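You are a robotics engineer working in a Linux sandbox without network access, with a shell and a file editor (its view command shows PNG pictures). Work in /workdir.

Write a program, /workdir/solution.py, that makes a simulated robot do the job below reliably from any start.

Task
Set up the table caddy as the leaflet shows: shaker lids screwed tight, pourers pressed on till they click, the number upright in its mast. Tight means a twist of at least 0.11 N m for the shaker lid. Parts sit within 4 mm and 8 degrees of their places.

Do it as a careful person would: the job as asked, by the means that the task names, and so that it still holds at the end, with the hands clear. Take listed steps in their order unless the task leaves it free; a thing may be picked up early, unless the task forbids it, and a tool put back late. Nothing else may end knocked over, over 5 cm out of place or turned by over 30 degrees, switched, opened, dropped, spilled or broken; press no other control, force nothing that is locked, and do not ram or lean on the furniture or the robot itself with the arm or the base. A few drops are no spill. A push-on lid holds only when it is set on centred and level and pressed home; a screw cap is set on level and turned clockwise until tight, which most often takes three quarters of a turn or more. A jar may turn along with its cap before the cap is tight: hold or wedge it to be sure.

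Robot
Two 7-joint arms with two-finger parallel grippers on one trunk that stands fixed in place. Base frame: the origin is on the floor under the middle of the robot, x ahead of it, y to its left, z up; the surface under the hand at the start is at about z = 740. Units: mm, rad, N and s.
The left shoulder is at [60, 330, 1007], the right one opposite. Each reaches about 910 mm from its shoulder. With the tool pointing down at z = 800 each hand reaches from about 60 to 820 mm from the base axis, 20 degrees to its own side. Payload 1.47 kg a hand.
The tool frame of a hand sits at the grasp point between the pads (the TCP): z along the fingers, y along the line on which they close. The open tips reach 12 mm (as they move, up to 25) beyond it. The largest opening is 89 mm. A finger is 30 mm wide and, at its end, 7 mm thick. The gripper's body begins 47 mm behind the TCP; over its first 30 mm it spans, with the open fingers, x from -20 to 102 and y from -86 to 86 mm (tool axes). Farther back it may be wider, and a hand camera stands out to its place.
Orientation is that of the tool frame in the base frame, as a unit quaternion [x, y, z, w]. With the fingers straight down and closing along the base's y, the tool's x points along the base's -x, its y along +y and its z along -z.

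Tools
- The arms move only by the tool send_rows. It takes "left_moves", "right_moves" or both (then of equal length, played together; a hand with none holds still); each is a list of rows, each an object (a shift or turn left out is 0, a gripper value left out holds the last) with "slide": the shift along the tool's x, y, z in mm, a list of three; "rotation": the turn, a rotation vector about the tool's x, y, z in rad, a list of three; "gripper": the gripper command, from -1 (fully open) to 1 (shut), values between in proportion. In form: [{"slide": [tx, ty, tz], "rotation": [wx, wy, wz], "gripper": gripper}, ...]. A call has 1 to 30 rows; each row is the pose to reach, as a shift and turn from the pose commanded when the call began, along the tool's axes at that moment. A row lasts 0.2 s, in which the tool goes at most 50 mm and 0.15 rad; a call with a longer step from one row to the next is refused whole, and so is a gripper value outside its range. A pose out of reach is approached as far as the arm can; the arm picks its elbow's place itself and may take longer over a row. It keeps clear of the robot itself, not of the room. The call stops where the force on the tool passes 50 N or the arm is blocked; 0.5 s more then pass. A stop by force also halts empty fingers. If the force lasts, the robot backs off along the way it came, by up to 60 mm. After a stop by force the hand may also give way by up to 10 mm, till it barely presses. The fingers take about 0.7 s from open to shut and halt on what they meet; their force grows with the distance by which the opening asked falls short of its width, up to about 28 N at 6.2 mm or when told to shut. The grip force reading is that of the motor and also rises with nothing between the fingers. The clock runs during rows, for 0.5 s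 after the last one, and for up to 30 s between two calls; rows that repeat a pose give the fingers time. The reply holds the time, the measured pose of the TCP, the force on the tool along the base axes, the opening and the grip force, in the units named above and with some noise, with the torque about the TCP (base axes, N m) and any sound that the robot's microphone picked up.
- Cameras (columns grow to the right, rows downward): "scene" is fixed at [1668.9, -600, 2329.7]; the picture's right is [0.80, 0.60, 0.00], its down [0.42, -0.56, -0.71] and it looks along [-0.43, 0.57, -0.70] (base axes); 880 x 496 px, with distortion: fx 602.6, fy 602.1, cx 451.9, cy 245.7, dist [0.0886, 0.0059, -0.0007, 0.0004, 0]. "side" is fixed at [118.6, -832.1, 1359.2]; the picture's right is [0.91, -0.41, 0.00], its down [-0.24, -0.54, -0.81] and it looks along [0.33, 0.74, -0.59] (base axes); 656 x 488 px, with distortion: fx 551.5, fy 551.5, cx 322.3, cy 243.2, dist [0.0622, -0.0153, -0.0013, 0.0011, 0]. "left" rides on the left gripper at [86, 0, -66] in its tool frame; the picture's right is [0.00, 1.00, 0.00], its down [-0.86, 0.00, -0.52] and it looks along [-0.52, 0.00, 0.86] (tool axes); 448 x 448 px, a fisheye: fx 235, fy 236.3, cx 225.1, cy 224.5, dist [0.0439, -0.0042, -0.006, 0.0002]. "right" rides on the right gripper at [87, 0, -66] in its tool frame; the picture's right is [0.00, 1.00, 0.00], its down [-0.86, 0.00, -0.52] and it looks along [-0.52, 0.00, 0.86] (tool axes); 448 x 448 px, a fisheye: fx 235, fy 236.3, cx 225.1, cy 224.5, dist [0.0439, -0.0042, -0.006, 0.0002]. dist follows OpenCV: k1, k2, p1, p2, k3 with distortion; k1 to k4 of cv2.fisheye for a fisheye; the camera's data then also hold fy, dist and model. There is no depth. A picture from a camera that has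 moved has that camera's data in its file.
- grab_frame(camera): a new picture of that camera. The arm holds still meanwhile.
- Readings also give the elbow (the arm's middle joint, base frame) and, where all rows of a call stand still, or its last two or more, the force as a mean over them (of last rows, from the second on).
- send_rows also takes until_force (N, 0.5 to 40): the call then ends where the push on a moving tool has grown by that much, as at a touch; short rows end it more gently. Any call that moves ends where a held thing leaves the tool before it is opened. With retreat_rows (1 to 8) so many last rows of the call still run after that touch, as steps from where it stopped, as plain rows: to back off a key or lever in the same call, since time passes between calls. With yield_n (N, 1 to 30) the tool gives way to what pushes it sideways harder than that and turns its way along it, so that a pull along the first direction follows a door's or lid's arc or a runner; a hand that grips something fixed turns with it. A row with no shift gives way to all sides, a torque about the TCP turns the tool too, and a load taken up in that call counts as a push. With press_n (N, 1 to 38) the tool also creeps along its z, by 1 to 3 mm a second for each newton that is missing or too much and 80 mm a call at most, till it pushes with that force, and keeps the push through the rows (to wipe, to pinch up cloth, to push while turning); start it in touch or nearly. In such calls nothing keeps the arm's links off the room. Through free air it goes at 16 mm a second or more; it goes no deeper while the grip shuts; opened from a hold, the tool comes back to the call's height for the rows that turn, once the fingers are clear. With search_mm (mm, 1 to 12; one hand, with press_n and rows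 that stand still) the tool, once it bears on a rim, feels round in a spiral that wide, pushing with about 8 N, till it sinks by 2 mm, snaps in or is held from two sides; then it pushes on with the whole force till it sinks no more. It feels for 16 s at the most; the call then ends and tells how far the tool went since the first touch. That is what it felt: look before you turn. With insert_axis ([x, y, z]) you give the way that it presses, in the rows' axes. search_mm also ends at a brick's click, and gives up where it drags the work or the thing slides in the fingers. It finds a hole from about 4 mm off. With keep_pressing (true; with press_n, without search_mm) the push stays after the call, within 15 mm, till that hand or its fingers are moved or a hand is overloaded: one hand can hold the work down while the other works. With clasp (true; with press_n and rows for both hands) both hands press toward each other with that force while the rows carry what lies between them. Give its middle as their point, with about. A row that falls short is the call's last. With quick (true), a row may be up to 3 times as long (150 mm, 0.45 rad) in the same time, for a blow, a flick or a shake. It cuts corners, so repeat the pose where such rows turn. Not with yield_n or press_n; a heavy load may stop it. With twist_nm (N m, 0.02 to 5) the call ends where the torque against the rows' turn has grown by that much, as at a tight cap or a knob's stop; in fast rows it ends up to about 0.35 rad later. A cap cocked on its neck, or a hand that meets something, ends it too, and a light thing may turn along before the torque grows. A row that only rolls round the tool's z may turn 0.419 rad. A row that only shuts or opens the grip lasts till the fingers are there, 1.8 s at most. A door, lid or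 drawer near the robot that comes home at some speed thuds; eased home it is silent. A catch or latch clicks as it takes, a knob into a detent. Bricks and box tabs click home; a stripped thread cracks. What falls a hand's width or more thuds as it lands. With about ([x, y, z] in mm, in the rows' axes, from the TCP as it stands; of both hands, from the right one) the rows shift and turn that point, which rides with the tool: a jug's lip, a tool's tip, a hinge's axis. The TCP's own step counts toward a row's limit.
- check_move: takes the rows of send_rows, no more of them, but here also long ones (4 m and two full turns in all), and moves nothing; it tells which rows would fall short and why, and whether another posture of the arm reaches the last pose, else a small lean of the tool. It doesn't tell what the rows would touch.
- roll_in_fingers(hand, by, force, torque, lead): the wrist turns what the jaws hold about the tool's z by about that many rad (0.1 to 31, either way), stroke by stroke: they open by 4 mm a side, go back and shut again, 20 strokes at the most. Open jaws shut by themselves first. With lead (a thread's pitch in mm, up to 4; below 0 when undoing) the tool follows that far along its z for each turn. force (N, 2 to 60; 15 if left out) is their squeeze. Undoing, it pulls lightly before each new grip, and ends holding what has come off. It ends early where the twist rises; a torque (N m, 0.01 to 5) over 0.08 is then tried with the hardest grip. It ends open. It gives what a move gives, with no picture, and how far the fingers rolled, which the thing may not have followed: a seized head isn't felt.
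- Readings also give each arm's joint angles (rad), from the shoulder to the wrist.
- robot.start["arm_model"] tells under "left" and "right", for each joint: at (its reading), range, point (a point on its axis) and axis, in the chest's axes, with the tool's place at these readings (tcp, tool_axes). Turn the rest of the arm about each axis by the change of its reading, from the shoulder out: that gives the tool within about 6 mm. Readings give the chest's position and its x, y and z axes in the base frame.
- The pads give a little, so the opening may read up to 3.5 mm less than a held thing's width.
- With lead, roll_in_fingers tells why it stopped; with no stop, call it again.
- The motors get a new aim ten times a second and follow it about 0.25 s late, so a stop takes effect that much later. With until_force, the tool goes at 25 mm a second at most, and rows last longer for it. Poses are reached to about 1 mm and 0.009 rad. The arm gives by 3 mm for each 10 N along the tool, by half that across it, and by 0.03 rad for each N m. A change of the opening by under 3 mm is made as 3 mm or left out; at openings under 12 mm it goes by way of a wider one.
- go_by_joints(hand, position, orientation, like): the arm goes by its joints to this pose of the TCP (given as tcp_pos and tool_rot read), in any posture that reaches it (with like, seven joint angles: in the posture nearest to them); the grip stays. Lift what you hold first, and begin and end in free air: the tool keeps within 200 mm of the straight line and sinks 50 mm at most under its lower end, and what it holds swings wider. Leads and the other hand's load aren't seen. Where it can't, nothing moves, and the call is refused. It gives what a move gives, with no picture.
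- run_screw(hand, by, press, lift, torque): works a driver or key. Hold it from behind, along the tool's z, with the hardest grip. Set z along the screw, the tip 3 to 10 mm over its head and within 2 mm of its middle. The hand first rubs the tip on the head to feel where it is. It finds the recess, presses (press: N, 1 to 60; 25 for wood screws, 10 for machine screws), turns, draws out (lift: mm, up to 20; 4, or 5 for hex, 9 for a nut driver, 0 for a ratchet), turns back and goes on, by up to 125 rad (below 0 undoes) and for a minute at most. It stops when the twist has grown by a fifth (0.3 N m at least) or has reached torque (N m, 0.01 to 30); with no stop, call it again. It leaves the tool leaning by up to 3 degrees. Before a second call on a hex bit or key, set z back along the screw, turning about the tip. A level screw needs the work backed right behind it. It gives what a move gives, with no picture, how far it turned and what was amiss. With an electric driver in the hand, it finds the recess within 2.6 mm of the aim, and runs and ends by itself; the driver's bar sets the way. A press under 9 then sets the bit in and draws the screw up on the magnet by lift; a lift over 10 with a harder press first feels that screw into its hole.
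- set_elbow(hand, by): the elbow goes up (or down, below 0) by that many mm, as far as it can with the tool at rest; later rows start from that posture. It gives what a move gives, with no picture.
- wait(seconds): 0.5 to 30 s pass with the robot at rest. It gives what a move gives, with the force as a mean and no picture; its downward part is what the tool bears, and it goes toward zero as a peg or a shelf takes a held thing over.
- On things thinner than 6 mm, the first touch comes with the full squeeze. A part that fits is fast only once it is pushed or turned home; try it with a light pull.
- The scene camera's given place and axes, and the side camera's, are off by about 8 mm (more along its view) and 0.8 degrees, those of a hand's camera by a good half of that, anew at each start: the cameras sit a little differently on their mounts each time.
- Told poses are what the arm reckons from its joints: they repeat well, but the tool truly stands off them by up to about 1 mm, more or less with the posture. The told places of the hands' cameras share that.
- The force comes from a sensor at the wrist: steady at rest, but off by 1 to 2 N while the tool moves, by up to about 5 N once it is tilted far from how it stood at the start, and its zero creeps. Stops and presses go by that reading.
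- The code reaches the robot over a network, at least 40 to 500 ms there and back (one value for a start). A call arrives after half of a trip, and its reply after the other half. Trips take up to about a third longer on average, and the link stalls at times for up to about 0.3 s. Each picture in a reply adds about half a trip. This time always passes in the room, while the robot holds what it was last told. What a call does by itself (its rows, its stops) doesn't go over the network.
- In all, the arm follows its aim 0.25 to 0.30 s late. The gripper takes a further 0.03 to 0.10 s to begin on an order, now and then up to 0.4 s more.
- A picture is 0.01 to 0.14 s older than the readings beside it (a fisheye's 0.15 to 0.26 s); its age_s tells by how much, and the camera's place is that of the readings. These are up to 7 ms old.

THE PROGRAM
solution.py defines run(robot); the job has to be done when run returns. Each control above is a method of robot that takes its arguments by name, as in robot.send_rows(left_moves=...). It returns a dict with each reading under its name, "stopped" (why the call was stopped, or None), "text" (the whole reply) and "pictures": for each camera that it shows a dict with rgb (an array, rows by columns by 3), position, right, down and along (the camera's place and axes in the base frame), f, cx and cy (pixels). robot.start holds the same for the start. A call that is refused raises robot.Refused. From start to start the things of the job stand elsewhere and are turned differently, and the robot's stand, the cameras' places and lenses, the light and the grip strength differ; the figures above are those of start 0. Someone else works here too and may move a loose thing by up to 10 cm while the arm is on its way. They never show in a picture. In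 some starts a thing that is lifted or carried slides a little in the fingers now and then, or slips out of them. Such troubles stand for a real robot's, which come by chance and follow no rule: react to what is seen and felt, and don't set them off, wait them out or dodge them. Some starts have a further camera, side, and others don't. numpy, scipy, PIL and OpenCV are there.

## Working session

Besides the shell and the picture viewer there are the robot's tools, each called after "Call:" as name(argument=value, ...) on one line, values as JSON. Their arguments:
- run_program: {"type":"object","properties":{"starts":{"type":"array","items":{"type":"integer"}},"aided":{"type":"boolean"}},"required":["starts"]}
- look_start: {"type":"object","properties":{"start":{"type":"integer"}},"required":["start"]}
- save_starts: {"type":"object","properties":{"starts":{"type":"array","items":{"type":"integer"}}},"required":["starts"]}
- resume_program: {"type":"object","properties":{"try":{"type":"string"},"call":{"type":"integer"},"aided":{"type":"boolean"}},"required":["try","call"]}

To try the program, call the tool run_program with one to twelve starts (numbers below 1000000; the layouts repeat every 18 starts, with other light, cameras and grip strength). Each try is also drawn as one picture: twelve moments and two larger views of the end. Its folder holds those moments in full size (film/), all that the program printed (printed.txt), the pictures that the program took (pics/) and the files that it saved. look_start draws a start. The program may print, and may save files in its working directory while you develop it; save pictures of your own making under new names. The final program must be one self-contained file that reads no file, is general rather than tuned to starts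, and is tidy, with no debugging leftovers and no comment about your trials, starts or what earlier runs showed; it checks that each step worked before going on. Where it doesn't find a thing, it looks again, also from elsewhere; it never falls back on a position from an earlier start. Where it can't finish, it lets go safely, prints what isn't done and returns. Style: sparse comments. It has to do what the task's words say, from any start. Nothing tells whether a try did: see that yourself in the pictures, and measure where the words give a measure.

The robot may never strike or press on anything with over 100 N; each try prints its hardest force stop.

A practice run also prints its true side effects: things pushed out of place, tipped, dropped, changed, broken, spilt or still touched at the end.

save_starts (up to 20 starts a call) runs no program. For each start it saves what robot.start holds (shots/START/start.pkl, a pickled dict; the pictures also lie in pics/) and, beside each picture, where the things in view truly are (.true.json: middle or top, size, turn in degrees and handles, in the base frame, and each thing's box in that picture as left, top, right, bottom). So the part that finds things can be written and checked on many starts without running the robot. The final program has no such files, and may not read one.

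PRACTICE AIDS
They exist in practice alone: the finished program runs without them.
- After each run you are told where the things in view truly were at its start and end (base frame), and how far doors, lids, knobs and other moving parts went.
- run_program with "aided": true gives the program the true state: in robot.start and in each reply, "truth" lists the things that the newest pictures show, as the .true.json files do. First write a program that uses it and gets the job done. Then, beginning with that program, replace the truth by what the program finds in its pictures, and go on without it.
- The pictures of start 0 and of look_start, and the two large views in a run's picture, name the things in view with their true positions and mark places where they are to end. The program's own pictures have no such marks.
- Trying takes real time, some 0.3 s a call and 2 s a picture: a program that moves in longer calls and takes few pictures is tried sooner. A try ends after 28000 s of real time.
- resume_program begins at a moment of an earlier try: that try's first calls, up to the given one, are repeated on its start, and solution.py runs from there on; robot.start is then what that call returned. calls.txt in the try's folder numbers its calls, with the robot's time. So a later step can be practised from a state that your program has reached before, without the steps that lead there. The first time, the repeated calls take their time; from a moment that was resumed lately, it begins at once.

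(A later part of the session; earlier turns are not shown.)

```bash
cd /workdir && wc -l src/* && cat src/10_base.py src/20_view.py src/25_fit.py src/30_models.py
```

```text
   71 src/10_base.py
  141 src/20_view.py
   79 src/25_fit.py
  198 src/30_models.py
  221 src/35_find.py
  251 src/40_hand.py
  170 src/50_scene.py
  133 src/60_plan.py
  212 src/70_moves.py
  298 src/80_job.py
 1774 total
"""Sets up the table caddy: shakers, lids, cruets, pourers, mast and number card.

Lengths are in mm, angles in rad.  A tool pose is (x, y, z, yaw, lean): yaw is the way in which the
hand camera stands out and lean tips the fingers toward that side.  The jaws close level, unless a
sixth value banks the tool.
"""
from dataclasses import dataclass, replace
from itertools import product

import cv2
import numpy as np
from scipy import ndimage
from scipy.optimize import least_squares
from scipy.spatial.transform import Rotation

PI = np.pi
DEG = PI / 180
TABLE = 740.0
OPEN = 88.8
UP = np.array([0.0, 0.0, 1.0])


class Trouble(Exception):
    """A step did not work out and may be tried again."""


class Lost(Trouble):
    def __init__(self, thing):
        super().__init__(f'the {thing.name} is not where it was')


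def wrap(angle, period=2 * PI):
    return (angle + period / 2) % period - period / 2


def heading(yaw):
    return np.stack([np.cos(yaw), np.sin(yaw), np.zeros_like(yaw)], -1)


def axes(yaw, lean=0.0, bank=0.0):
    """Tool axes as columns; works on arrays too."""
    yaw, lean, bank = (np.asarray(angle, float)[..., None] for angle in np.broadcast_arrays(yaw, lean, bank))
    ahead, right = heading(yaw[..., 0]), heading(yaw[..., 0] - PI / 2)
    right, up = np.cos(bank) * right - np.sin(bank) * UP, np.cos(bank) * UP + np.sin(bank) * right
    return np.stack([np.cos(lean) * ahead + np.sin(lean) * up, right, np.sin(lean) * ahead - np.cos(lean) * up], -1)


def tool_of(poses):
    return axes(*np.moveaxis(poses[..., 3:], -1, 0))


def angles_of(tool):
    return np.array([np.arctan2(tool[0, 1], -tool[1, 1]), np.arctan2(tool[2, 0], -tool[2, 2]), -np.arcsin(tool[2, 1])])


def spin(yaw):
    return np.stack([heading(yaw), heading(yaw + PI / 2), UP], -1)


def shifted(pose, shift):
    return np.concatenate([pose[..., :3] + shift, pose[..., 3:]], -1)


def raised(pose, by):
    return shifted(pose, by * UP)


def canted(pose, pivot, way, angle):
    """The pose tipped about a pivot toward a level direction."""
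    turn = Rotation.from_rotvec(np.cross(UP, way) * angle).as_matrix()
    return np.r_[pivot + turn @ (pose[:3] - pivot), angles_of(turn @ tool_of(pose))]


# ---------------------------------------------------------------- pictures

def fingertip(opening):
    return np.sqrt(55 ** 2 - (opening / 2 - 9) ** 2) - 30


def finger_prisms(opening):
    """Corners of the convex pieces of both fingers, in tool axes."""
    pad = [(0, 0), (7.5, 0), (7.5, -38), (0, -38)]
    back = [(7, -12), (13, -12), (22, -42), (0, -52), (0, -38)]
    link = [(0, -45), (22, -38), (42, -54), (42, -76), (-12, -76)]
    return [np.array([(x, side * (opening / 2 + y), fingertip(opening) + z) for y, z in piece for x in (-15, 15)])
            for piece in (pad, back, link) for side in (-1, 1)]


class View:
    """A picture of a hand's fisheye, with the geometry to measure in it."""

    def __init__(self, picture, tcp, tool, opening, mount):
        self.rgb = picture['rgb'].astype(np.float32)
        self.white = np.ones(3, np.float32)
        self.tcp, self.tool = tcp, tool
        frame = np.array([picture['right'], picture['down'], picture['along']], float).T
        self.told = np.array(picture['position'], float), Rotation.from_matrix(frame).as_matrix()
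        self.focal = np.array([picture['f'], picture['fy']])
        self.centre = np.array([picture['cx'], picture['cy']])
        self.dist = np.array(picture['dist'])
        self.correct(mount)
        self.free = np.zeros(self.rgb.shape[:2], np.uint8)
        cv2.circle(self.free, tuple(self.centre.astype(int).tolist()), 236, 1, -1)
        self.free[:3] = self.free[:, :3] = self.free[:, -3:] = self.free[352:] = 0
        for corners in finger_prisms(opening):
            hull = cv2.convexHull(self.project(tcp + corners @ tool.T).astype(np.int32))
            cv2.fillConvexPoly(self.free, hull, 0)
            cv2.polylines(self.free, [hull], True, 0, 18)

    def correct(self, mount):
        """Applies the camera's mounting error: a shift in mm and a turn in hundredths of a rad."""
        place, frame = self.told
        self.eye = place + frame @ mount[:3]
        self.frame = frame @ Rotation.from_rotvec(mount[3:] / 100).as_matrix()

    def project(self, points):
        q = (points - self.eye) @ self.frame
        off = np.hypot(q[..., 0], q[..., 1]) + 1e-9
        angle = np.minimum(np.arctan2(off, q[..., 2]), 1.45)
        bent = angle * np.polyval(np.r_[self.dist[::-1], 1], angle ** 2)
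        return q[..., :2] * (bent / off)[..., None] * self.focal + self.centre

    def read(self, pixels):
        """Colours at these pixels, with the counter as white, and whether the gripper leaves them free."""
        grid = pixels.reshape(-1, pixels.shape[-2], 2).astype(np.float32)
        colour = cv2.remap(self.rgb, grid, None, cv2.INTER_CUBIC) / self.white
        free = cv2.remap(self.free, grid, None, cv2.INTER_NEAREST) > 0
        return np.maximum(colour, 0).reshape(*pixels.shape[:-1], 3), free.reshape(pixels.shape[:-1])

    def colours(self, points):
        return self.read(self.project(points))

    def counter_colours(self):
        x, y = np.meshgrid(*[np.arange(-240, 241, 12.0) + middle for middle in self.eye[:2] - 50 * self.tool[:2, 0]])
        colour, free = self.colours(np.dstack([x, y, np.full_like(x, TABLE)]))
        colour = colour[free] * self.white if free.any() else self.rgb.reshape(-1, 3)
        low, high = np.percentile(colour.sum(1), (50, 85))
        return colour[(colour.sum(1) >= low) & (colour.sum(1) <= high)]

    def balance(self, tint):
        self.white = (tint * np.median(self.counter_colours() / tint)).astype(np.float32)


def ring(radius, z=0.0, centre=(0, 0), step=3.0):
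    """Points and tangents of a level circle."""
    angle = np.linspace(0, 2 * PI, max(12, int(2 * PI * radius / step)), endpoint=False)
    return np.stack([np.array([*centre, z]) + radius * heading(angle), heading(angle + PI / 2)], 1)


def line(start, end, step=3.0):
    start, end = np.array(start, float), np.array(end, float)
    length = np.linalg.norm(end - start)
    count = max(2, int(length / step))
    points = start + np.outer((np.arange(count) + 0.5) / count, end - start)
    return np.stack([points, np.tile((end - start) / length, (count, 1))], 1)


def oblong(length, width, z=0.0, centre=(0, 0), step=3.0):
    corners = [(centre[0] + a * length / 2, centre[1] + b * width / 2, z)
               for a, b in ((1, 1), (-1, 1), (-1, -1), (1, -1))]
    return np.vstack([line(a, b, step) for a, b in zip(corners, corners[1:] + corners[:1])])


def placed(edges, position, frame):
    return edges @ frame.T + np.array([position, np.zeros(3)])


class Plan:
    """The pictures laid over each other on a level plane; what lies in that plane stays sharp."""

    def __init__(self, views, z, low, high, step=2.0):
        self.z, self.step = z, step
        x, y = np.meshgrid(np.arange(low[0], high[0], step), np.arange(low[1], high[1], step))
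        self.points = np.dstack([x, y, np.full_like(x, z)])
        colours, edges, weights = [], 0, []
        for view in views:
            colour, free = view.colours(self.points)
            rise = np.maximum(view.eye[2] - z, 1) / np.linalg.norm(self.points - view.eye, axis=2)
            weight = ndimage.minimum_filter(free, 5) * np.clip((rise - 0.45) / 0.35, 0, 1)
            smooth = cv2.GaussianBlur(np.log(colour + 0.15), (0, 0), 0.8)
            slope = np.gradient(smooth, axis=1) + 1j * np.gradient(smooth, axis=0)
            edges = edges + weight * (slope ** 2).sum(2) / ((np.abs(slope) ** 2).sum(2) + 0.05 ** 2)
            colours.append(colour)
            weights.append(weight)
        self.colours, self.weights = np.array(colours), np.array(weights, np.float32)
        self.edges = edges / (self.weights.sum(0) + 0.5)

    def share(self, test):
        """For each cell, the share of the pictures in which its colour passes the test."""
        return (test(self.colours) * self.weights).sum(0) / (self.weights.sum(0) + 0.3)

    def stamp(self, points, values):
        size = int(np.abs(points[:, :2]).max() / self.step) + 2
        cells = np.round(points[:, :2] / self.step).astype(int) + size
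        kernel = np.zeros((2 * size + 1, 2 * size + 1), np.float32)
        np.add.at(kernel, (cells[:, 1], cells[:, 0]), values / len(points))
        return kernel

    def mean(self, layer, points, values=1.0):
        return cv2.filter2D(layer.astype(np.float32), -1, self.stamp(points, values), borderType=cv2.BORDER_CONSTANT)

    def match(self, edges):
        """How well the edges in the plane follow this outline, for each place of it."""
        way = -(edges[:, 1, 0] + 1j * edges[:, 1, 1]) ** 2
        return self.mean(self.edges.real, edges[:, 0], way.real) + self.mean(self.edges.imag, edges[:, 0], way.imag)

    def peaks(self, score, count, apart):
        score = score.copy()
        for _ in range(count):
            cell = np.unravel_index(np.argmax(score), score.shape)
            yield cell, score[cell]
            score[np.linalg.norm(self.points - self.points[cell], axis=2) < apart] = -np.inf


# ---------------------------------------------------------------- fitting outlines to pictures

class Trace:
    """The contrast across each point of an outline, within so many pixels of where it is expected."""

    STEP = 0.5

    def __init__(self, view, edges, reach, hidden=None):
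        self.at = view.project(edges[:, 0])
        along = view.project(edges[:, 0] + edges[:, 1]) - self.at
        along /= np.linalg.norm(along, axis=1, keepdims=True) + 1e-9
        self.normal = along[:, ::-1] * [1, -1]
        self.offsets = np.arange(-reach, reach + 0.1, self.STEP)
        across = self.at[:, None] + self.offsets[:, None] * self.normal[:, None]
        colour, free = view.read(np.array([across + side * along[:, None] for side in (-1.5, 0, 1.5)]))
        colour = colour.mean(0)
        slope = ndimage.gaussian_filter1d(colour, 1.5, axis=1, order=1, mode='nearest') / self.STEP
        level = ndimage.gaussian_filter1d(colour.mean(2), 5, axis=1, mode='nearest') + 0.15
        self.size = np.linalg.norm(slope, axis=2)
        self.free = free[1] & ~hidden(edges[:, 0], view)[:, None] if hidden else free[1]
        self.strength = self.free * self.size / (self.size + 0.07 * level)
        self.seen = self.free[:, len(self.offsets) // 2]

    def support(self, shifts):
        """Sum of the contrast met when the points are shifted by so many pixels (points by trials)."""
        ridge = self.strength - 0.6 * ndimage.uniform_filter1d(self.strength, 13, axis=1, mode='nearest')
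        cells = np.clip(np.rint((shifts - self.offsets[0]) / self.STEP).astype(int), 0, len(self.offsets) - 1)
        return np.take_along_axis(np.where(self.free, ridge, 0.1), cells, 1).sum(0)

    def nearest(self, within):
        """Offset and weight of the best edge near each point."""
        left, here, right = self.size[:, :-2], self.size[:, 1:-1], self.size[:, 2:]
        nearness = np.clip(1 - (self.offsets[1:-1] / within) ** 2, 0, 1)
        merit = (here > left) * (here >= right) * self.strength[:, 1:-1] * nearness
        rows, best = np.arange(len(merit)), merit.argmax(1)
        left, here, right = left[rows, best], here[rows, best], right[rows, best]
        fraction = np.clip(0.5 * (left - right) / np.minimum(left - 2 * here + right, -1e-9), -1, 1)
        return self.offsets[best + 1] + fraction * self.STEP, merit[rows, best] ** 2


@dataclass
class Fit:
    values: np.ndarray
    score: float
    seen: float
    position: np.ndarray
    frame: np.ndarray


def fit(views, shape, pose, start, span, hidden=None):
    """Moves a shape, standing at pose(values), onto the edges of the pictures, within start +- span."""
    values, span = np.array(start, float), np.array(span, float)

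    def trace(reach=None):
        position, frame = pose(values)
        nudged = [pose(values + nudge) for nudge in np.diag(span / 100)]
        traces, slopes = [], []
        for view in views:
            local = shape((view.eye - position) @ frame)
            edges = placed(local, position, frame)
            moved = np.stack([view.project(p + local[:, 0] @ f.T) - view.project(edges[:, 0]) for p, f in nudged], 2) * 100
            wide = reach or min(np.ceil(np.percentile(np.linalg.norm(moved, axis=1).sum(1), 90)) + 4, 70)
            traces.append(Trace(view, edges, wide, hidden))
            slopes.append(np.einsum('nik,ni->nk', moved, traces[-1].normal))
        return traces, slopes

    traces, slopes = trace()
    counts = np.clip(np.percentile(np.abs(np.vstack(slopes)), 85, axis=0) / 0.7, 1, 12000 ** (1 / len(span)) / 2)
    trials = np.stack(np.meshgrid(*[np.linspace(-1, 1, 2 * int(n) + 1) for n in counts]), -1).reshape(-1, len(span))
    values += span * trials[np.argmax(sum(t.support(s @ trials.T) for t, s in zip(traces, slopes)))]
    for within in (3.0, 2.0, 1.5, 1.5):
        traces, slopes = trace(6)
        offsets, weights = np.hstack([t.nearest(within) for t in traces])
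        slope = np.vstack(slopes)
        values += span * np.linalg.solve(slope.T * weights @ slope + 2 * np.eye(len(span)), slope.T * weights @ offsets)
    seen = np.hstack([t.seen for t in traces])
    return Fit(values, np.sqrt(weights).sum() / max(seen.sum(), 15), seen.mean() * len(views), *pose(values))


# ---------------------------------------------------------------- shapes, each as the edges seen from an eye

CADDY_TOP = TABLE + 32
WELLS = {'cheese': (-68, -35), 'chili': (0, -35), 'herbs': (68, -35), 'oil': (-68, 37), 'vinegar': (68, 37)}
SHAKERS, CRUETS = ('cheese', 'chili', 'herbs'), ('oil', 'vinegar')
JARS, FLAT = ('shaker', 'cruet'), ('mast', 'card')
SOCKET = (0, 37)
# Where a part can sit: on what, and where its foot then is.
SEATS = {**{jar: {'caddy': (*well, 8)} for jar, well in WELLS.items()},
         'lid': dict.fromkeys(SHAKERS, (0, 0, 62)), 'pourer': dict.fromkeys(CRUETS, (0, 0, 94)),
         'mast': {'holder': (-45, 0, 5), 'caddy': (*SOCKET, 8)}, 'card': {'holder': (40, 0, 5), 'mast': (0, 0, 128)}}
CADDY_RIM = np.vstack([oblong(210, 140, 32, step=5), oblong(21, 13, 32, SOCKET)]
                      + [ring(25 if jar in SHAKERS else 22, 32, well, 4) for jar, well in WELLS.items()])
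LID_HOLES = [(0, 0)] + [tuple(10.5 * heading(k * PI / 4)[:2]) for k in range(8)]


def facing(edges, eye, side=1):
    return edges[side * np.einsum('ni,ni->n', np.cross(edges[:, 1], UP), eye - edges[:, 0]) > 0]


def silhouette(corners, eye, step=2.0):
    """Outline of the convex body with these corners."""
    rays = corners - eye
    along = rays.mean(0) / np.linalg.norm(rays.mean(0))
    across = np.linalg.svd(along[None])[2][1:]
    order = cv2.convexHull((rays @ across.T / (rays @ along)[:, None]).astype(np.float32), returnPoints=False)[:, 0]
    return np.vstack([line(a, b, step) for a, b in zip(corners[order], corners[np.roll(order, -1)])])


def round_body(*profile):
    return np.vstack([ring(radius, z)[:, 0] for radius, z in profile])


def block(length, width, low, high):
    return np.array([(a * length / 2, b * width / 2, z) for a in (-1, 1) for b in (-1, 1) for z in (low, high)])


def flanks(profile, eye):
    edges = silhouette(round_body(*profile), eye)
    return edges[np.abs(edges[:, 1, 2]) > 0.3]


LID_BODY = round_body((23.5, 0), (23.5, 13), (22, 16), (15, 18))
LABELS = {'shaker': (24.15, 22, 50), 'cruet': (21.15, 33.6, 67.6)}
FILLINGS = {'shaker': round_body((21.5, 4), (21.2, 52), (18.2, 63), (18, 66.5)),
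            'cruet': round_body((18.5, 3.5), (18.7, 71.5), (12, 82.5))}


def caddy_shape(eye):
    return np.vstack([CADDY_RIM, facing(oblong(210, 140, step=10), eye)])


def label_shape(eye, kind):
    radius, low, high = LABELS[kind]
    borders = [facing(ring(radius, z, step=2), eye) for z in (low, high)]
    return np.vstack(borders + [flanks([(radius, low), (radius, high)], eye)])


def shaker_shape(eye):
    return np.vstack([ring(18.35, 66.5, step=1.5), label_shape(eye, 'shaker')])


def cruet_shape(eye):
    shoulder = [facing(ring(21, 71), eye, -1)] if eye[2] > 83 + 2 * np.hypot(*eye[:2]) else []
    return np.vstack([ring(12.5, 83, step=1.5), label_shape(eye, 'cruet')] + shoulder)


def lying_jar_shape(eye, kind):
    _, low, high = LABELS[kind]
    filling = silhouette(FILLINGS[kind], eye)
    return np.vstack([filling[(filling[:, 0, 2] < low - 1) | (filling[:, 0, 2] > high + 1)], label_shape(eye, kind)])


def lid_shape(eye):
    return np.vstack([ring(2.3, 18.3, hole) for hole in LID_HOLES] + [silhouette(LID_BODY, eye, 3)])


def cup_shape(eye):
    """A lid that is not upright."""
    rim = [ring(22.5, step=3)] if eye[2] < 0 else []
    return np.vstack(rim + [silhouette(LID_BODY, eye, 3)])


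def pourer_shape(eye):
    return np.vstack([silhouette(round_body((14.8, 0), (14.8, 15.6), (9.3, 19.7)), eye), flanks([(3.2, 24), (2.1, 42)], eye)])


def end_edges(eye, x, width, heights):
    """The short edges across a flat thing's near end, densely, as they alone tell where it is along its length."""
    x = np.copysign(x, eye[0])
    return [line((x, -width / 2, z), (x, width / 2, z), width / 9) for z in heights if abs(eye[0]) > abs(x) + 2 * abs(eye[1])]


def mast_shape(eye):
    post = silhouette(block(20, 12, 0, 123), eye, 3)
    return np.vstack([silhouette(block(68, 12, 123, 141), eye), post[post[:, 0, 2] < 121],
                      *end_edges(eye, 34, 10, (123, 141)), *end_edges(eye, 10, 10, [0])])


def card_shape(eye):
    return np.vstack([silhouette(block(60, 3, 0, 62), eye), *end_edges(eye, 30, 2, (0, 62))])


def holder_shape(eye):
    return np.vstack([oblong(160, 50, 22, step=4), facing(oblong(160, 50, step=8), eye)])


def standing(z, yaw=0.0):
    return lambda v: (np.array([v[0], v[1], z]), spin(v[2] if len(v) > 2 else yaw))


def resting(kind, pitch=0):
    """A part on the counter: the place of its grip point and its yaw."""
    def pose(values):
        yaw = values[2] if len(values) > 2 else 0.0
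        frame = spin(yaw + PI / 2) @ Rotation.from_rotvec([pitch * DEG, 0, 0]).as_matrix() if pitch else spin(yaw)
        foot = values[:2] - GRIP_HEIGHT[kind] * frame[:2, 2]
        return np.r_[foot, TABLE + RESTS[kind][pitch]], frame
    return pose


def leaflet_shape(eye):
    return oblong(420, 300.7, step=8)[..., [0, 2, 1]] + [(0, 0, 150.3), (0, 0, 0)]


def leaning(values):
    """The leaflet's face: the middle of its lower edge and the way it runs."""
    return np.array([*values[:2], TABLE]), spin(values[2]) @ Rotation.from_rotvec([-28.2 * DEG, 0, 0]).as_matrix()


SHAPES = {'caddy': caddy_shape, 'shaker': shaker_shape, 'cruet': cruet_shape, 'lid': lid_shape, 'pourer': pourer_shape,
          'mast': mast_shape, 'card': card_shape, 'holder': holder_shape, 'leaflet': leaflet_shape}
# Upright prisms in a thing's own axes: half length, half width, corner radius, bottom, top.
SOLIDS = {'caddy': [(105, 70, 0, 0, 32)], 'shaker': [(24, 24, 24, 0, 57), (21, 21, 21, 57, 74)],
          'cruet': [(21, 21, 21, 0, 85), (13, 13, 13, 85, 107)], 'lid': [(23.5, 23.5, 23.5, 0, 18)],
          'pourer': [(15, 15, 15, 0, 19), (3, 3, 3, 19, 42)], 'mast': [(10, 6, 0, 0, 123), (34, 6, 0, 123, 141)],
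          'card': [(30, 1.5, 0, 0, 62)], 'holder': [(80, 25, 0, 0, 22)], 'leaflet': [(210, 40, 0, -50, 301)],
          'hand': [(90, 90, 90, -20, 300)]}
WIDTHS = {'shaker': 48, 'cruet': 41.5, 'lid': 46.7, 'pourer': 29.8, 'mast': 12, 'card': 3}
GRIP_HEIGHT = {'shaker': 51, 'cruet': 70, 'lid': 7, 'pourer': 8, 'mast': 130, 'card': 48}
# How a part can rest: the angle of its axis from the upright in degrees, and the height of its foot then.
RESTS = {'shaker': {0: 0, 90: 24}, 'cruet': {0: 0, 90: 21}, 'lid': {0: 0, 90: 23.5, 180: 18.3},
         'pourer': {0: 0, 90: 15, 116: 20.2}, 'mast': {0: 0, 90: 6}, 'card': {0: 0, 90: 1.5}}


def shape_of(kind, pitch):
    if pitch and kind in JARS:
        return lambda eye: lying_jar_shape(eye, kind)
    return cup_shape if pitch and kind == 'lid' else SHAPES[kind]


@dataclass(eq=False)
class Thing:
    name: str
    kind: str
    position: np.ndarray
    frame: np.ndarray
    base: object = None
    closed: bool = False

    @property
    def pitch(self):
        """The angle of the rest that is nearest to how it is now."""
        return max(RESTS.get(self.kind, [0]), key=lambda pitch: -abs(np.cos(pitch * DEG) - self.frame[2, 2]))

    @property
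    def lying(self):
        return 0 < self.pitch < 180

    @property
    def yaw(self):
        way = self.frame[:, 2 if self.lying else 0]
        return np.arctan2(way[1], way[0])

    @property
    def width(self):
        """Between the jaws; a flat thing that lies is gripped by its ends."""
        return 2 * SOLIDS[self.kind][-1][0] if self.kind in FLAT and self.lying else WIDTHS[self.kind]

    @property
    def jaws(self):
        return min(self.width + (24 if self.kind in FLAT else 19), OPEN)

    def point(self, x=0.0, y=0.0, z=0.0):
        return self.position + self.frame @ [x, y, z]

    def distance(self, points):
        local = (points - self.point(y=40 if self.kind == 'leaflet' else 0)) @ self.frame
        x, y, z = np.abs(local[..., 0]), np.abs(local[..., 1]), local[..., 2]
        distances = [beyond(beyond(x - length + radius, y - width + radius) - radius, np.maximum(low - z, z - high))
                     for length, width, radius, low, high in SOLIDS[self.kind]]
        return np.min(distances, 0)


def beyond(a, b):
    return np.sqrt(np.maximum(a, 0) ** 2 + np.maximum(b, 0) ** 2) + np.minimum(np.maximum(a, b), 0)
```

```bash
cd /workdir && cat src/35_find.py src/40_hand.py
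```

```text
# ---------------------------------------------------------------- finding things

def redness(colour):
    return np.log((colour[..., 0] + 0.05) / (colour[..., 1] + 0.05))


def yellowness(colour):
    return np.log((colour[..., 1] + 0.05) / (colour[..., 2] + 0.05))


def black(colour):
    return (colour.max(-1) < 0.45) & (np.abs(redness(colour)) < 0.2)


def showing(views, point):
    return [view for view in views if view.colours(point[None])[1].all()] or views


def nearest_views(views, point, count=5):
    point = np.array(point, float)
    return sorted(showing(views, point), key=lambda view: np.linalg.norm((view.eye - point) * [1, 1, 0.5]))[:count]


def jar_name(views, jar, kind):
    """Tells a jar by the colour of its label, in the pictures that face it best."""
    radius, heights = {'shaker': (24, (26, 29, 43, 46)), 'cruet': (21, (37, 40, 61, 64))}[kind]
    middle = jar.position + np.mean(heights) * jar.frame[:, 2]

    def size(view):
        eye = (view.eye - middle) @ jar.frame
        return np.hypot(*eye[:2]) / (eye @ eye)

    samples = [np.zeros((1, 3))]
    for view in sorted(showing(views, middle), key=size)[-5:]:
        eye = (view.eye - middle) @ jar.frame
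        near_side = radius * heading(np.arctan2(eye[1], eye[0]) + np.linspace(-0.7, 0.7, 9))
        colour, free = view.colours(jar.position + np.vstack([near_side + z * UP for z in heights]) @ jar.frame.T)
        samples.append(colour[free])
    colour = np.median(np.vstack(samples), 0)
    red, yellow, light = redness(colour), yellowness(colour), colour.mean()
    if kind == 'cruet':
        return 'oil' if yellow > 0.6 else 'vinegar' if red > 0.25 and light < 0.42 else None
    return 'chili' if red > 0.4 else 'herbs' if red < -0.16 else 'cheese' if light > 0.36 and yellow < 0.3 else None


def share(views, found, points, test):
    """The share of a thing's points whose colour passes the test."""
    colours = (view.colours(found.position + points @ found.frame.T) for view in views)
    passed = np.hstack([test(colour)[free] for colour, free in colours])
    return passed.sum() / max(len(passed), 1)


def name_of(views, found, kind):
    """What a thing of this kind is by its colours; None if they do not suit it."""
    if kind in JARS:
        return jar_name(views, found, kind)
    near = nearest_views(views, found.position)
    if kind == 'mast' and share(near, found, line((0, 0, 10), (0, 0, 135))[:, 0], black) < 0.5:
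        return None
    if kind == 'card' and share(near, found, line((-26, 0, 55), (26, 0, 55))[:, 0], lambda c: redness(c) > 0.2) < 0.2:
        return None
    return kind


def hole_depth(views, found):
    """How much darker a lid's holes are than the metal on both sides of them."""
    holes = np.array([(*hole, 18.3) for hole in LID_HOLES])
    around = holes + 4.2 * heading(np.arange(6) * PI / 3)[:, None]
    depths = []
    for view in views:
        colour, free = view.colours(found.position + np.vstack([holes[None], around]) @ found.frame.T)
        shade = np.log(colour.mean(2) + 0.1)
        depths += list(((shade[1:4] + shade[4:]).min(0) / 2 - shade[0])[free.all(0)])
    return np.median(depths) if len(depths) > 5 else 0.0


def fit_lid(views, pose, start, span, hidden=None):
    """Fits a lid whose turn is the last of the values; the score includes the darkness of its holes."""
    fits = [fit(views, lid_shape, pose, [*start, turn * DEG], [*span, 8 * DEG], hidden) for turn in (-15, 0, 15)]
    for found in fits:
        found.score += np.clip(2 * hole_depth(views, found) - 0.2, -0.3, 0.15)
    return max(fits, key=score_of)


def fit_pourer(views, place, span):
    fits = [fit(views, pourer_shape, resting('pourer'), place, (span, span))]
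    for pose in resting('pourer', 90), resting('pourer', 116):
        turned = [fit(views, pourer_shape, pose, [*place, turn * PI / 4], (span, span, PI / 8)) for turn in range(8)]
        found = fit(views, pourer_shape, pose, max(turned, key=score_of).values, (2, 2, 6 * DEG))
        past_tip = fit(views, lambda eye: flanks([(2.5, 50), (2.5, 75)], eye), pose, found.values, (1.5, 1.5, DEG))
        fits.append(replace(found, score=found.score + min(0.25 - past_tip.score, 0)))
    best = max(fits, key=score_of)
    best.score += min(share(views, best, ring(7, 8)[:, 0], black) - 0.6, 0)
    return best


def score_of(found):
    return found.score


def best_turn(plan, yaws, score, count=1):
    scores = np.array([score(spin(yaw)) for yaw in yaws])
    return [np.r_[plan.points[cell][:2], yaws[scores[:, cell[0], cell[1]].argmax()]]
            for cell, _ in plan.peaks(scores.max(0), count, 40)]


def turns_from(before):
    """The yaws to try for a thing; one that was seen before is not turned end for end."""
    return before.yaw + np.arange(-90, 90, 3) * DEG if before else np.arange(0, 360, 3) * DEG


def find_caddy(views, area, before=None):
    plan = Plan(views, CADDY_TOP, *area, 3.0)
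    wood = plan.share(lambda c: (redness(c) > 0.12) & (redness(c) < 0.6) & (yellowness(c) > 0))
    yellow = plan.share(lambda c: yellowness(c) > 0.4)
    inside = np.vstack([oblong(210 - 2 * k, 140 - 2 * k)[:, 0] for k in (5, 15, 30)])
    outside, tag = oblong(245, 175)[:, 0], line((-88, 4, 0), (-48, 4, 0))[:, 0]
    return best_turn(plan, turns_from(before), lambda turn: (
        plan.match(CADDY_RIM @ turn.T) + 0.15 * plan.mean(yellow, tag @ turn.T)
        + 0.4 * (plan.mean(wood, inside @ turn.T) - plan.mean(wood, outside @ turn.T))))[0]


def find_holder(views, area, taken, before=None):
    """The holder's x axis runs from the mast to the card."""
    rim, card, head = (Plan(views, TABLE + z, *area) for z in (22, 67, 146))
    dark, free, laden = head.share(black), ~taken(rim.points), 0.0 if before else 0.5
    bar, around = oblong(60, 6, centre=(-45, 0))[:, 0], oblong(96, 40, centre=(-45, 0))[:, 0]
    places = best_turn(rim, turns_from(before), lambda turn: free * (
        rim.match(oblong(160, 50) @ turn.T) + laden * card.match(oblong(60, 3, centre=(40, 0)) @ turn.T)
        + laden * (head.mean(dark, bar @ turn.T) - head.mean(dark, around @ turn.T))), 5 if before else 1)
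    return max((fit(nearest_views(views, [*place[:2], TABLE]), holder_shape, standing(TABLE), place, (6, 6, 4 * DEG))
                for place in places), key=score_of)


def find_leaflet(views, area):
    plan = Plan(views, TABLE, *area, 4.0)
    paper = plan.share(lambda c: (yellowness(c) < -0.05) & (c.mean(-1) > 0.55))
    edge, behind, before = (line((-200, y, 0), (200, y, 0)) for y in (0, 20, -20))
    ends = np.vstack([line((x, 10, 0), (x, 40, 0))[:, 0] for x in (-225, 225)])
    places = best_turn(plan, np.arange(-120, -59, 2) * DEG, lambda turn: (
        plan.match(edge @ turn.T) + plan.mean(paper, behind[:, 0] @ turn.T) - plan.mean(paper, before[:, 0] @ turn.T)
        - 0.2 * plan.mean(paper, ends @ turn.T)), 3)
    return max((fit(views, leaflet_shape, leaning, place, (8, 30, 2 * DEG)) for place in places), key=score_of)


def find_loose(views, area, kind, taken):
    """Jars, lids or pourers on the counter as (name, fit); taken tells which places other things fill."""
    plan = Plan(views, TABLE + (66.4 if kind in JARS else 15), *area)
    if kind == 'cruet':
        score = (plan.match(ring(21.1)) + Plan(views, TABLE + 83, *area).match(ring(12.4))) / 2
    elif kind == 'pourer':
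        light = plan.share(lambda c: c.mean(-1) > 0.5)
        score = plan.mean(plan.share(black), round_body((2, 0), (5, 0), (8, 0))) + plan.mean(light, ring(28)[:, 0]) - 1
    else:
        score = plan.match(ring(18.3 if kind == 'shaker' else 22.7))
    found = []
    for cell, strength in plan.peaks(np.where(taken(plan.points), -1, score), 7, 30):
        place = plan.points[cell][:2]
        near = nearest_views(views, plan.points[cell], 4)
        if kind == 'lid':
            best = fit_lid(near[:3], standing(TABLE), place, (4, 4))
        elif kind == 'pourer':
            best = fit_pourer(near, place, 5)
        else:
            best = fit(near, SHAPES[kind], standing(TABLE), place, (6, 6))
        found.append((name_of(views, best, kind), replace(best, score=0.7 * best.score + 0.3 * strength)))
    return found


def find_fallen(views, area, kind, taken):
    """Like find_loose, for the rests in which a part only ends up by falling."""
    found = []
    for pitch in [pitch for pitch in RESTS[kind] if pitch or kind in FLAT]:
        pose, shape = resting(kind, pitch), shape_of(kind, pitch)
        position, frame = pose(np.zeros(3))
        outline = placed(shape(((TABLE + 600) * UP - position) @ frame), position, frame)
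        middle = outline[:, 0, 0].mean()
        outline[:, 0, 0] -= middle
        plan = Plan(views, np.percentile(outline[:, 0, 2], 25 if pitch == 90 else 75), *area)
        free = ~taken(plan.points)
        yaws = np.arange(0, 360 if pitch < 180 else 1, 7.5) * DEG
        for x, y, yaw in best_turn(plan, yaws, lambda turn: free * plan.match(outline @ turn.T), 9):
            near = nearest_views(views, (x, y, TABLE + 20), 4)
            ways = product((yaw, yaw + PI), (-13, 0, 13)) if pitch == 90 else [(yaw, 0)]
            starts = [np.array([x, y, way]) + (shift - middle) * heading(way) for way, shift in ways]
            best = max((fit(near, shape, pose, start, (7, 7, 9 * DEG)) for start in starts), key=score_of)
            if not taken(best.position + GRIP_HEIGHT[kind] * best.frame[:, 2]):
                plainness = 0.15 if kind == 'lid' and pitch == 90 else 0.06
                best.score = best.score * min(best.seen / 1.5, 1) - plainness
                found.append((name_of(views, best, kind), best))
    return found


def calibrate(views, caddy):
    """One camera's mounting error from its pictures of the caddy, with the caddy's place and each picture's misfit."""
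    mount, pose = np.zeros(6), standing(TABLE)
    for view in views:
        view.correct(mount)
    places = [fit([view], caddy_shape, pose, caddy, (18, 18, 3 * DEG)).values for view in views]
    for within in (3.0, 2.0, 1.5):
        marks = []
        for view, (position, frame) in zip(views, map(pose, places)):
            local = caddy_shape((view.eye - position) @ frame)
            trace = Trace(view, placed(local, position, frame), 6)
            offsets, weights = trace.nearest(within)
            marks.append((local[:, 0], trace.at + offsets[:, None] * trace.normal, trace.normal * np.sqrt(weights)[:, None]))

        def misfits(values):
            position, frame = pose(values[:3])
            for view, (points, pixels, normals) in zip(views, marks):
                view.correct(values[3:])
                yield ((view.project(position + points @ frame.T) - pixels) * normals).sum(1)

        solved = least_squares(lambda v: np.hstack([*misfits(v), v[3:] / [8, 8, 8, 1.4, 1.4, 1.4]]),
                               np.r_[caddy, mount], loss='soft_l1', f_scale=0.2, x_scale=[1, 1, 0.01] + [1] * 6).x
        caddy, mount = solved[:3], solved[3:]
        left_over = [np.sqrt((m ** 2).sum() / max((mark[2] ** 2).sum(), 1)) for m, mark in zip(misfits(solved), marks)]
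        places = [caddy] * len(views)
    return mount, caddy, left_over


# ---------------------------------------------------------------- an arm with its gripper

def gripper_balls(opening):
    """Centres and radii of balls that cover the gripper, in tool axes."""
    finger = ([(x, 3.7, z, 4) for x in (-11, 0, 11) for z in (-4, -11)] + [(x, 6.5, z, 7) for x in (-8, 8) for z in (-19, -30)]
              + [(x, 12, -42, 12) for x in (-4, 4)] + [(0, 26, -62, 17)])
    body = ([(0, y, -64, 21) for y in (-30, 0, 30)] + [(0, y, -100, 38) for y in (-22, 22)]
            + [(0, 0, z, 46) for z in (-135, -172, -210, -247)] + [(-42, 0, -118, 26)]
            + [(84, y, -66, 21) for y in (-10, 10)] + [(72, 0, -95, 22), (52, 0, -125, 26)])
    return np.array([(x, side * (opening / 2 + y), fingertip(opening) + z, radius)
                     for x, y, z, radius in finger for side in (-1, 1)] + body)


def load_balls(kind, hold):
    """Points that cover a held thing, as balls in tool axes."""
    points = np.vstack([oblong(2 * length, 2 * width, z, step=12)[:, 0] if radius == 0 else ring(radius, z, step=12)[:, 0]
                        for length, width, radius, low, high in SOLIDS[kind] for z in (low, (low + high) / 2)])
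    return np.c_[hold[0] + points @ hold[1].T, np.zeros(len(points))]


def unit(vectors):
    return vectors / (np.linalg.norm(vectors, axis=-1, keepdims=True) + 1e-9)


def dot(a, b):
    return (a * b).sum(-1)


def between(start, end, step=40.0, turn=0.13):
    """Evenly spaced poses after start, up to end."""
    start, end = np.asarray(start, float), np.asarray(end, float)
    count = int(max(np.linalg.norm(end[:3] - start[:3]) / step, np.linalg.norm(end[3:] - start[3:]) / turn)) + 1
    return list(np.linspace(start, end, count + 1)[1:])


class Hand:
    def __init__(self, robot, name):
        self.robot, self.name, self.reply = robot, name, robot.start
        self.side = 1 if name == 'left' else -1
        self.shoulder = np.array(robot.start['chest position']) + [60, 330 * self.side, 0]
        self.mount, self.tint = np.zeros(6), None
        self.held, self.hold, self.picked = None, None, None
        self.aim, self.clicks = (self.tcp, self.tool), 0

    def reading(self, key):
        return np.array(self.reply[f'{self.name}_{key}'], float)

    @property
    def tcp(self):
        return self.reading('tcp_pos')

    @property
    def tool(self):
        return Rotation.from_quat(self.reading('tool_rot')).as_matrix()

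    @property
    def opening(self):
        return float(np.clip(self.reading('grip_width'), 0, OPEN))

    @property
    def force(self):
        return self.reading('mean force' if f'{self.name}_mean force' in self.reply else 'ft_force')

    @property
    def wrench(self):
        return np.r_[self.force, self.reading('wrist_torque')]

    @property
    def pose(self):
        return np.r_[self.tcp, angles_of(self.tool)[:2]]

    @property
    def roll(self):
        return self.side * self.reading('joint angles')[6]

    def rows(self, poses):
        origin, tool = self.aim
        rows, last = [], np.zeros(3)
        for pose in poses:
            turn = Rotation.from_matrix(tool.T @ tool_of(pose)).as_rotvec()
            last = min(turn, turn - 2 * PI * unit(turn), key=lambda vector: np.linalg.norm(vector - last))
            rows.append({'slide': ((pose[:3] - origin) @ tool).tolist(), 'rotation': last.tolist()})
        return rows

    def call(self, rows, **options):
        """Plays rows; returns why they were stopped, if they were."""
        self.reply = self.robot.send_rows(**{f'{self.name}_moves': rows}, **options)
        stopped = self.reply['stopped'] or ''
        if stopped or 'press_n' in options or any('out of reach' in key for key in self.reply):
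            self.aim = self.tcp, self.tool
        elif 'slide' in rows[-1]:
            origin, tool = self.aim
            self.aim = origin + tool @ rows[-1]['slide'], tool @ Rotation.from_rotvec(rows[-1]['rotation']).as_matrix()
        self.clicks += 'snap' in str(self.reply.get('heard'))
        if self.held:
            thing = self.held
            thing.position, thing.frame = self.tcp + self.tool @ self.hold[0], self.tool @ self.hold[1]
            if 'left the tool' in stopped:
                self.reply = self.robot.wait(seconds=1)
            if self.opening < 1:
                self.held = None
                raise Trouble(f'the {thing.name} slipped out of the hand')
        return stopped

    def follow(self, poses, **options):
        for first in range(0, len(poses), 20):
            part = list(poses[first:first + 20])
            stopped = self.call(self.rows(part + part[-1:] * 2), **options)
            if stopped:
                return stopped
            if np.linalg.norm(self.aim[0] - part[-1][:3]) > 8 or np.abs(self.aim[1] - tool_of(part[-1])).max() > 0.08:
                return 'out of reach'
        return None

    def near(self, pose):
        """The present pose, with its yaw counted from the side of this one."""
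        here = self.pose
        here[3] = pose[3] + wrap(here[3] - pose[3])
        return here

    def line_to(self, pose, step=30.0, **options):
        return self.follow(between(self.near(pose), pose, step), **options)

    def move(self, pose, step=30.0, **options):
        stopped = self.line_to(pose, step, **options)
        if stopped:
            raise Trouble(f'the {self.name} hand was stopped: {stopped}')

    def grip(self, opening):
        self.call([{'gripper': 1 - 2 * opening / OPEN}])
        if abs(self.opening - opening) > 2:
            self.call([{}] * 2)

    def search(self):
        """Feels round for the hole on whose rim the held thing stands."""
        self.call([{}] * 3, press_n=6, search_mm=4, insert_axis=(-UP @ self.tool).tolist())

    def look(self):
        if np.linalg.norm(self.aim[0] - self.tcp) > 1.2:
            self.aim = self.tcp, self.tool
        view = View(self.robot.grab_frame(camera=self.name)['pictures'][self.name], self.tcp, self.tool, self.opening, self.mount)
        view.balance(np.median(unit(view.counter_colours()), 0) if self.tint is None else self.tint)
        return view

    def calibrate(self, views, caddy):
        tint = np.median(unit(np.vstack([view.counter_colours() for view in views])), 0)
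        for view in views:
            view.balance(tint)
        mount, caddy, misfits = calibrate(views, caddy)
        if max(misfits) > 0.7:
            raise Trouble('the pictures of the caddy do not agree')
        self.mount, self.tint = mount, tint
        return caddy

    def can_follow(self, poses):
        try:
            return 'fall short' not in self.robot.check_move(**{f'{self.name}_moves': self.rows(poses)})['text']
        except self.robot.Refused:
            return False

    def posture(self, poses):
        """Spare reach, bend of the wrist, roll of the last joint and balls along the forearm, with the elbow up."""
        tool = tool_of(poses)
        along = tool[..., 2]
        flange = poses[..., :3] - 247 * along - self.shoulder
        outward = unit(flange - dot(flange, along)[..., None] * along)
        wrist = flange - 76 * outward
        stretch = np.linalg.norm(wrist, axis=-1)
        corner = np.arccos(np.clip((stretch ** 2 + 351.2 ** 2 - 297.7 ** 2) / (2 * 351.2 * stretch), -1, 1))
        bend = np.arctan2(-dot(wrist, along), dot(wrist, outward)) + 77.25 * DEG - corner
        roll = np.arctan2(dot(outward, tool[..., 1]), dot(outward, tool[..., 0]))
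        back = unit(-wrist)
        forearm = np.cos(corner)[..., None] * back + np.sin(corner)[..., None] * unit(UP - back[..., 2:] * back)
        return 649 - stretch, bend, roll, self.shoulder + wrist[..., None, :] + forearm[..., None, :] * [[0], [70], [140]]

    def strain(self, poses):
        """How awkward poses are for the arm; infinite where they are out of its reach."""
        spare, bend, roll, _ = self.posture(poses)
        cost = (3 * np.exp(-np.maximum(spare, 0) / 25) + 6 * np.maximum(0.65 - bend, 0) + 3 * np.maximum(bend - 2.1, 0)
                + 1.5 * np.maximum(np.abs(roll) - 1.6, 0) ** 2 + np.maximum(spare - 420, 0) / 25)
        return np.where((spare > 6) & (spare < 480) & (bend > 0.25) & (bend < 2.7) & (np.abs(roll) < 2.8), cost, np.inf)

    def gaps(self, poses, things, opening, load=None):
        """For each pose, how far the hand and its load stay from each thing and, last, from the counter."""
        balls = gripper_balls(opening) if load is None else np.vstack([gripper_balls(opening), load])
        centres = poses[..., None, :3] + np.einsum('...ij,nj->...ni', tool_of(poses), balls[:, :3])
        centres = np.concatenate([centres, self.posture(poses)[3]], -2).astype(np.float32)
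        radii = np.r_[balls[:, 3], 55, 55, 55]
        return np.stack([(thing.distance(centres) - radii).min(-1) for thing in things]
                        + [(centres[..., 2] - radii).min(-1) - TABLE], -1)

    def routes(self, start, goal, things, opening, load, margin, roll=None):
        """Ways from start to goal that rise over all things in between, the best first."""
        found = []
        roll = self.posture(start)[2] if roll is None else roll
        for turn, level in product((0, -2 * PI, 2 * PI), (False, True)):
            end = np.r_[goal[:3], start[3] + wrap(goal[3] - start[3]) + turn, goal[4]]
            stops = [start, end]
            if level:
                stops[1:1] = [np.r_[0.8 * a[:3] + 0.2 * b[:3], a[3], 0] for a, b in ((start, end), (end, start))]
            straight = np.array([start] + [pose for a, b in zip(stops, stops[1:]) for pose in between(a, b, 28)])
            share = np.linspace(0, 1, len(straight))
            for pull in (0, 70, 150, 240):
                path = straight - np.outer(np.sin(PI * share) * pull, [1, 0, 0, 0, 0])
                rolls = np.unwrap(self.posture(path)[2])
                rolls += roll + wrap(rolls[0] - roll) - rolls[0]
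                if np.abs(rolls).max() > max(2.9, abs(rolls[0]) + 0.05) or path[:, 0].min() < min(start[0], goal[0], 280) - 1:
                    continue
                lifts = np.arange(0, 300, 12.0)
                tight = self.gaps(path[:, None] + np.outer(lifts, [0, 0, 1, 0, 0]), things, opening, load).min(-1) < margin
                floor = path[:, 2] + np.where(tight, lifts + 12, 0).max(1)
                floor = (floor - 14 * np.maximum(np.abs(share - share[:, None]) * (len(share) - 1) - 1, 0)).max(1)
                path[:, 2] = np.minimum(np.maximum.accumulate(floor), np.maximum.accumulate(floor[::-1])[::-1])
                spare, bend, _, _ = self.posture(path)
                if (not tight[:, -1].any() and spare.min() > 0 and spare.max() < max(480, spare[0] + 5)
                        and bend.min() > min(0.15, bend[0] - 0.02)):
                    strain = 60 * np.exp(-spare.min() / 20) + 60 * max(0.4 - bend.min(), 0) + max(spare.max() - 420, 0)
                    found.append((path[:, 2].mean() + 0.25 * pull + 20 * level + strain, path))
                    if path[:, 2].max() < max(start[2], goal[2]) + 60 and strain < 14:
                        break
        return [path for _, path in sorted(found, key=lambda entry: entry[0])]

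    def raise_elbow(self):
        wrist, forearm, _ = self.posture(self.pose)[3]
        if self.reading('elbow')[2] < wrist[2] + 5 * (forearm - wrist)[2] - 100:
            self.reply = self.robot.set_elbow(hand=self.name, by=250)
            self.aim = self.tcp, self.tool

    def travel(self, goal, things):
        """Goes to a pose: straight up, across above everything on the way, and straight down."""
        self.raise_elbow()
        load = load_balls(self.held.kind, self.hold) if self.held else None
        for margin in 32 if self.held else 40, 22, 12:
            for path in self.routes(self.pose, goal, things, self.opening, load, margin, self.roll):
                if not self.can_follow(sparse(path) + [goal]):
                    continue
                if path[0, 2] > self.tcp[2] + 4:
                    self.move(path[0])
                stopped = self.follow([pose for a, b in zip(path, path[1:]) for pose in between(a, b, 45, 0.135)])
                if stopped:
                    raise Trouble(f'the {self.name} hand was stopped: {stopped}')
                if path[-1, 2] > goal[2] + 1:
                    self.move(goal, 30 if path[-1, 2] > goal[2] + 150 else 5, until_force=12)
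                return
        raise Trouble(f'the {self.name} hand has no way there')


def sparse(path, count=10):
    return list(path[np.unique(np.linspace(0, len(path) - 1, count).round().astype(int))])
```

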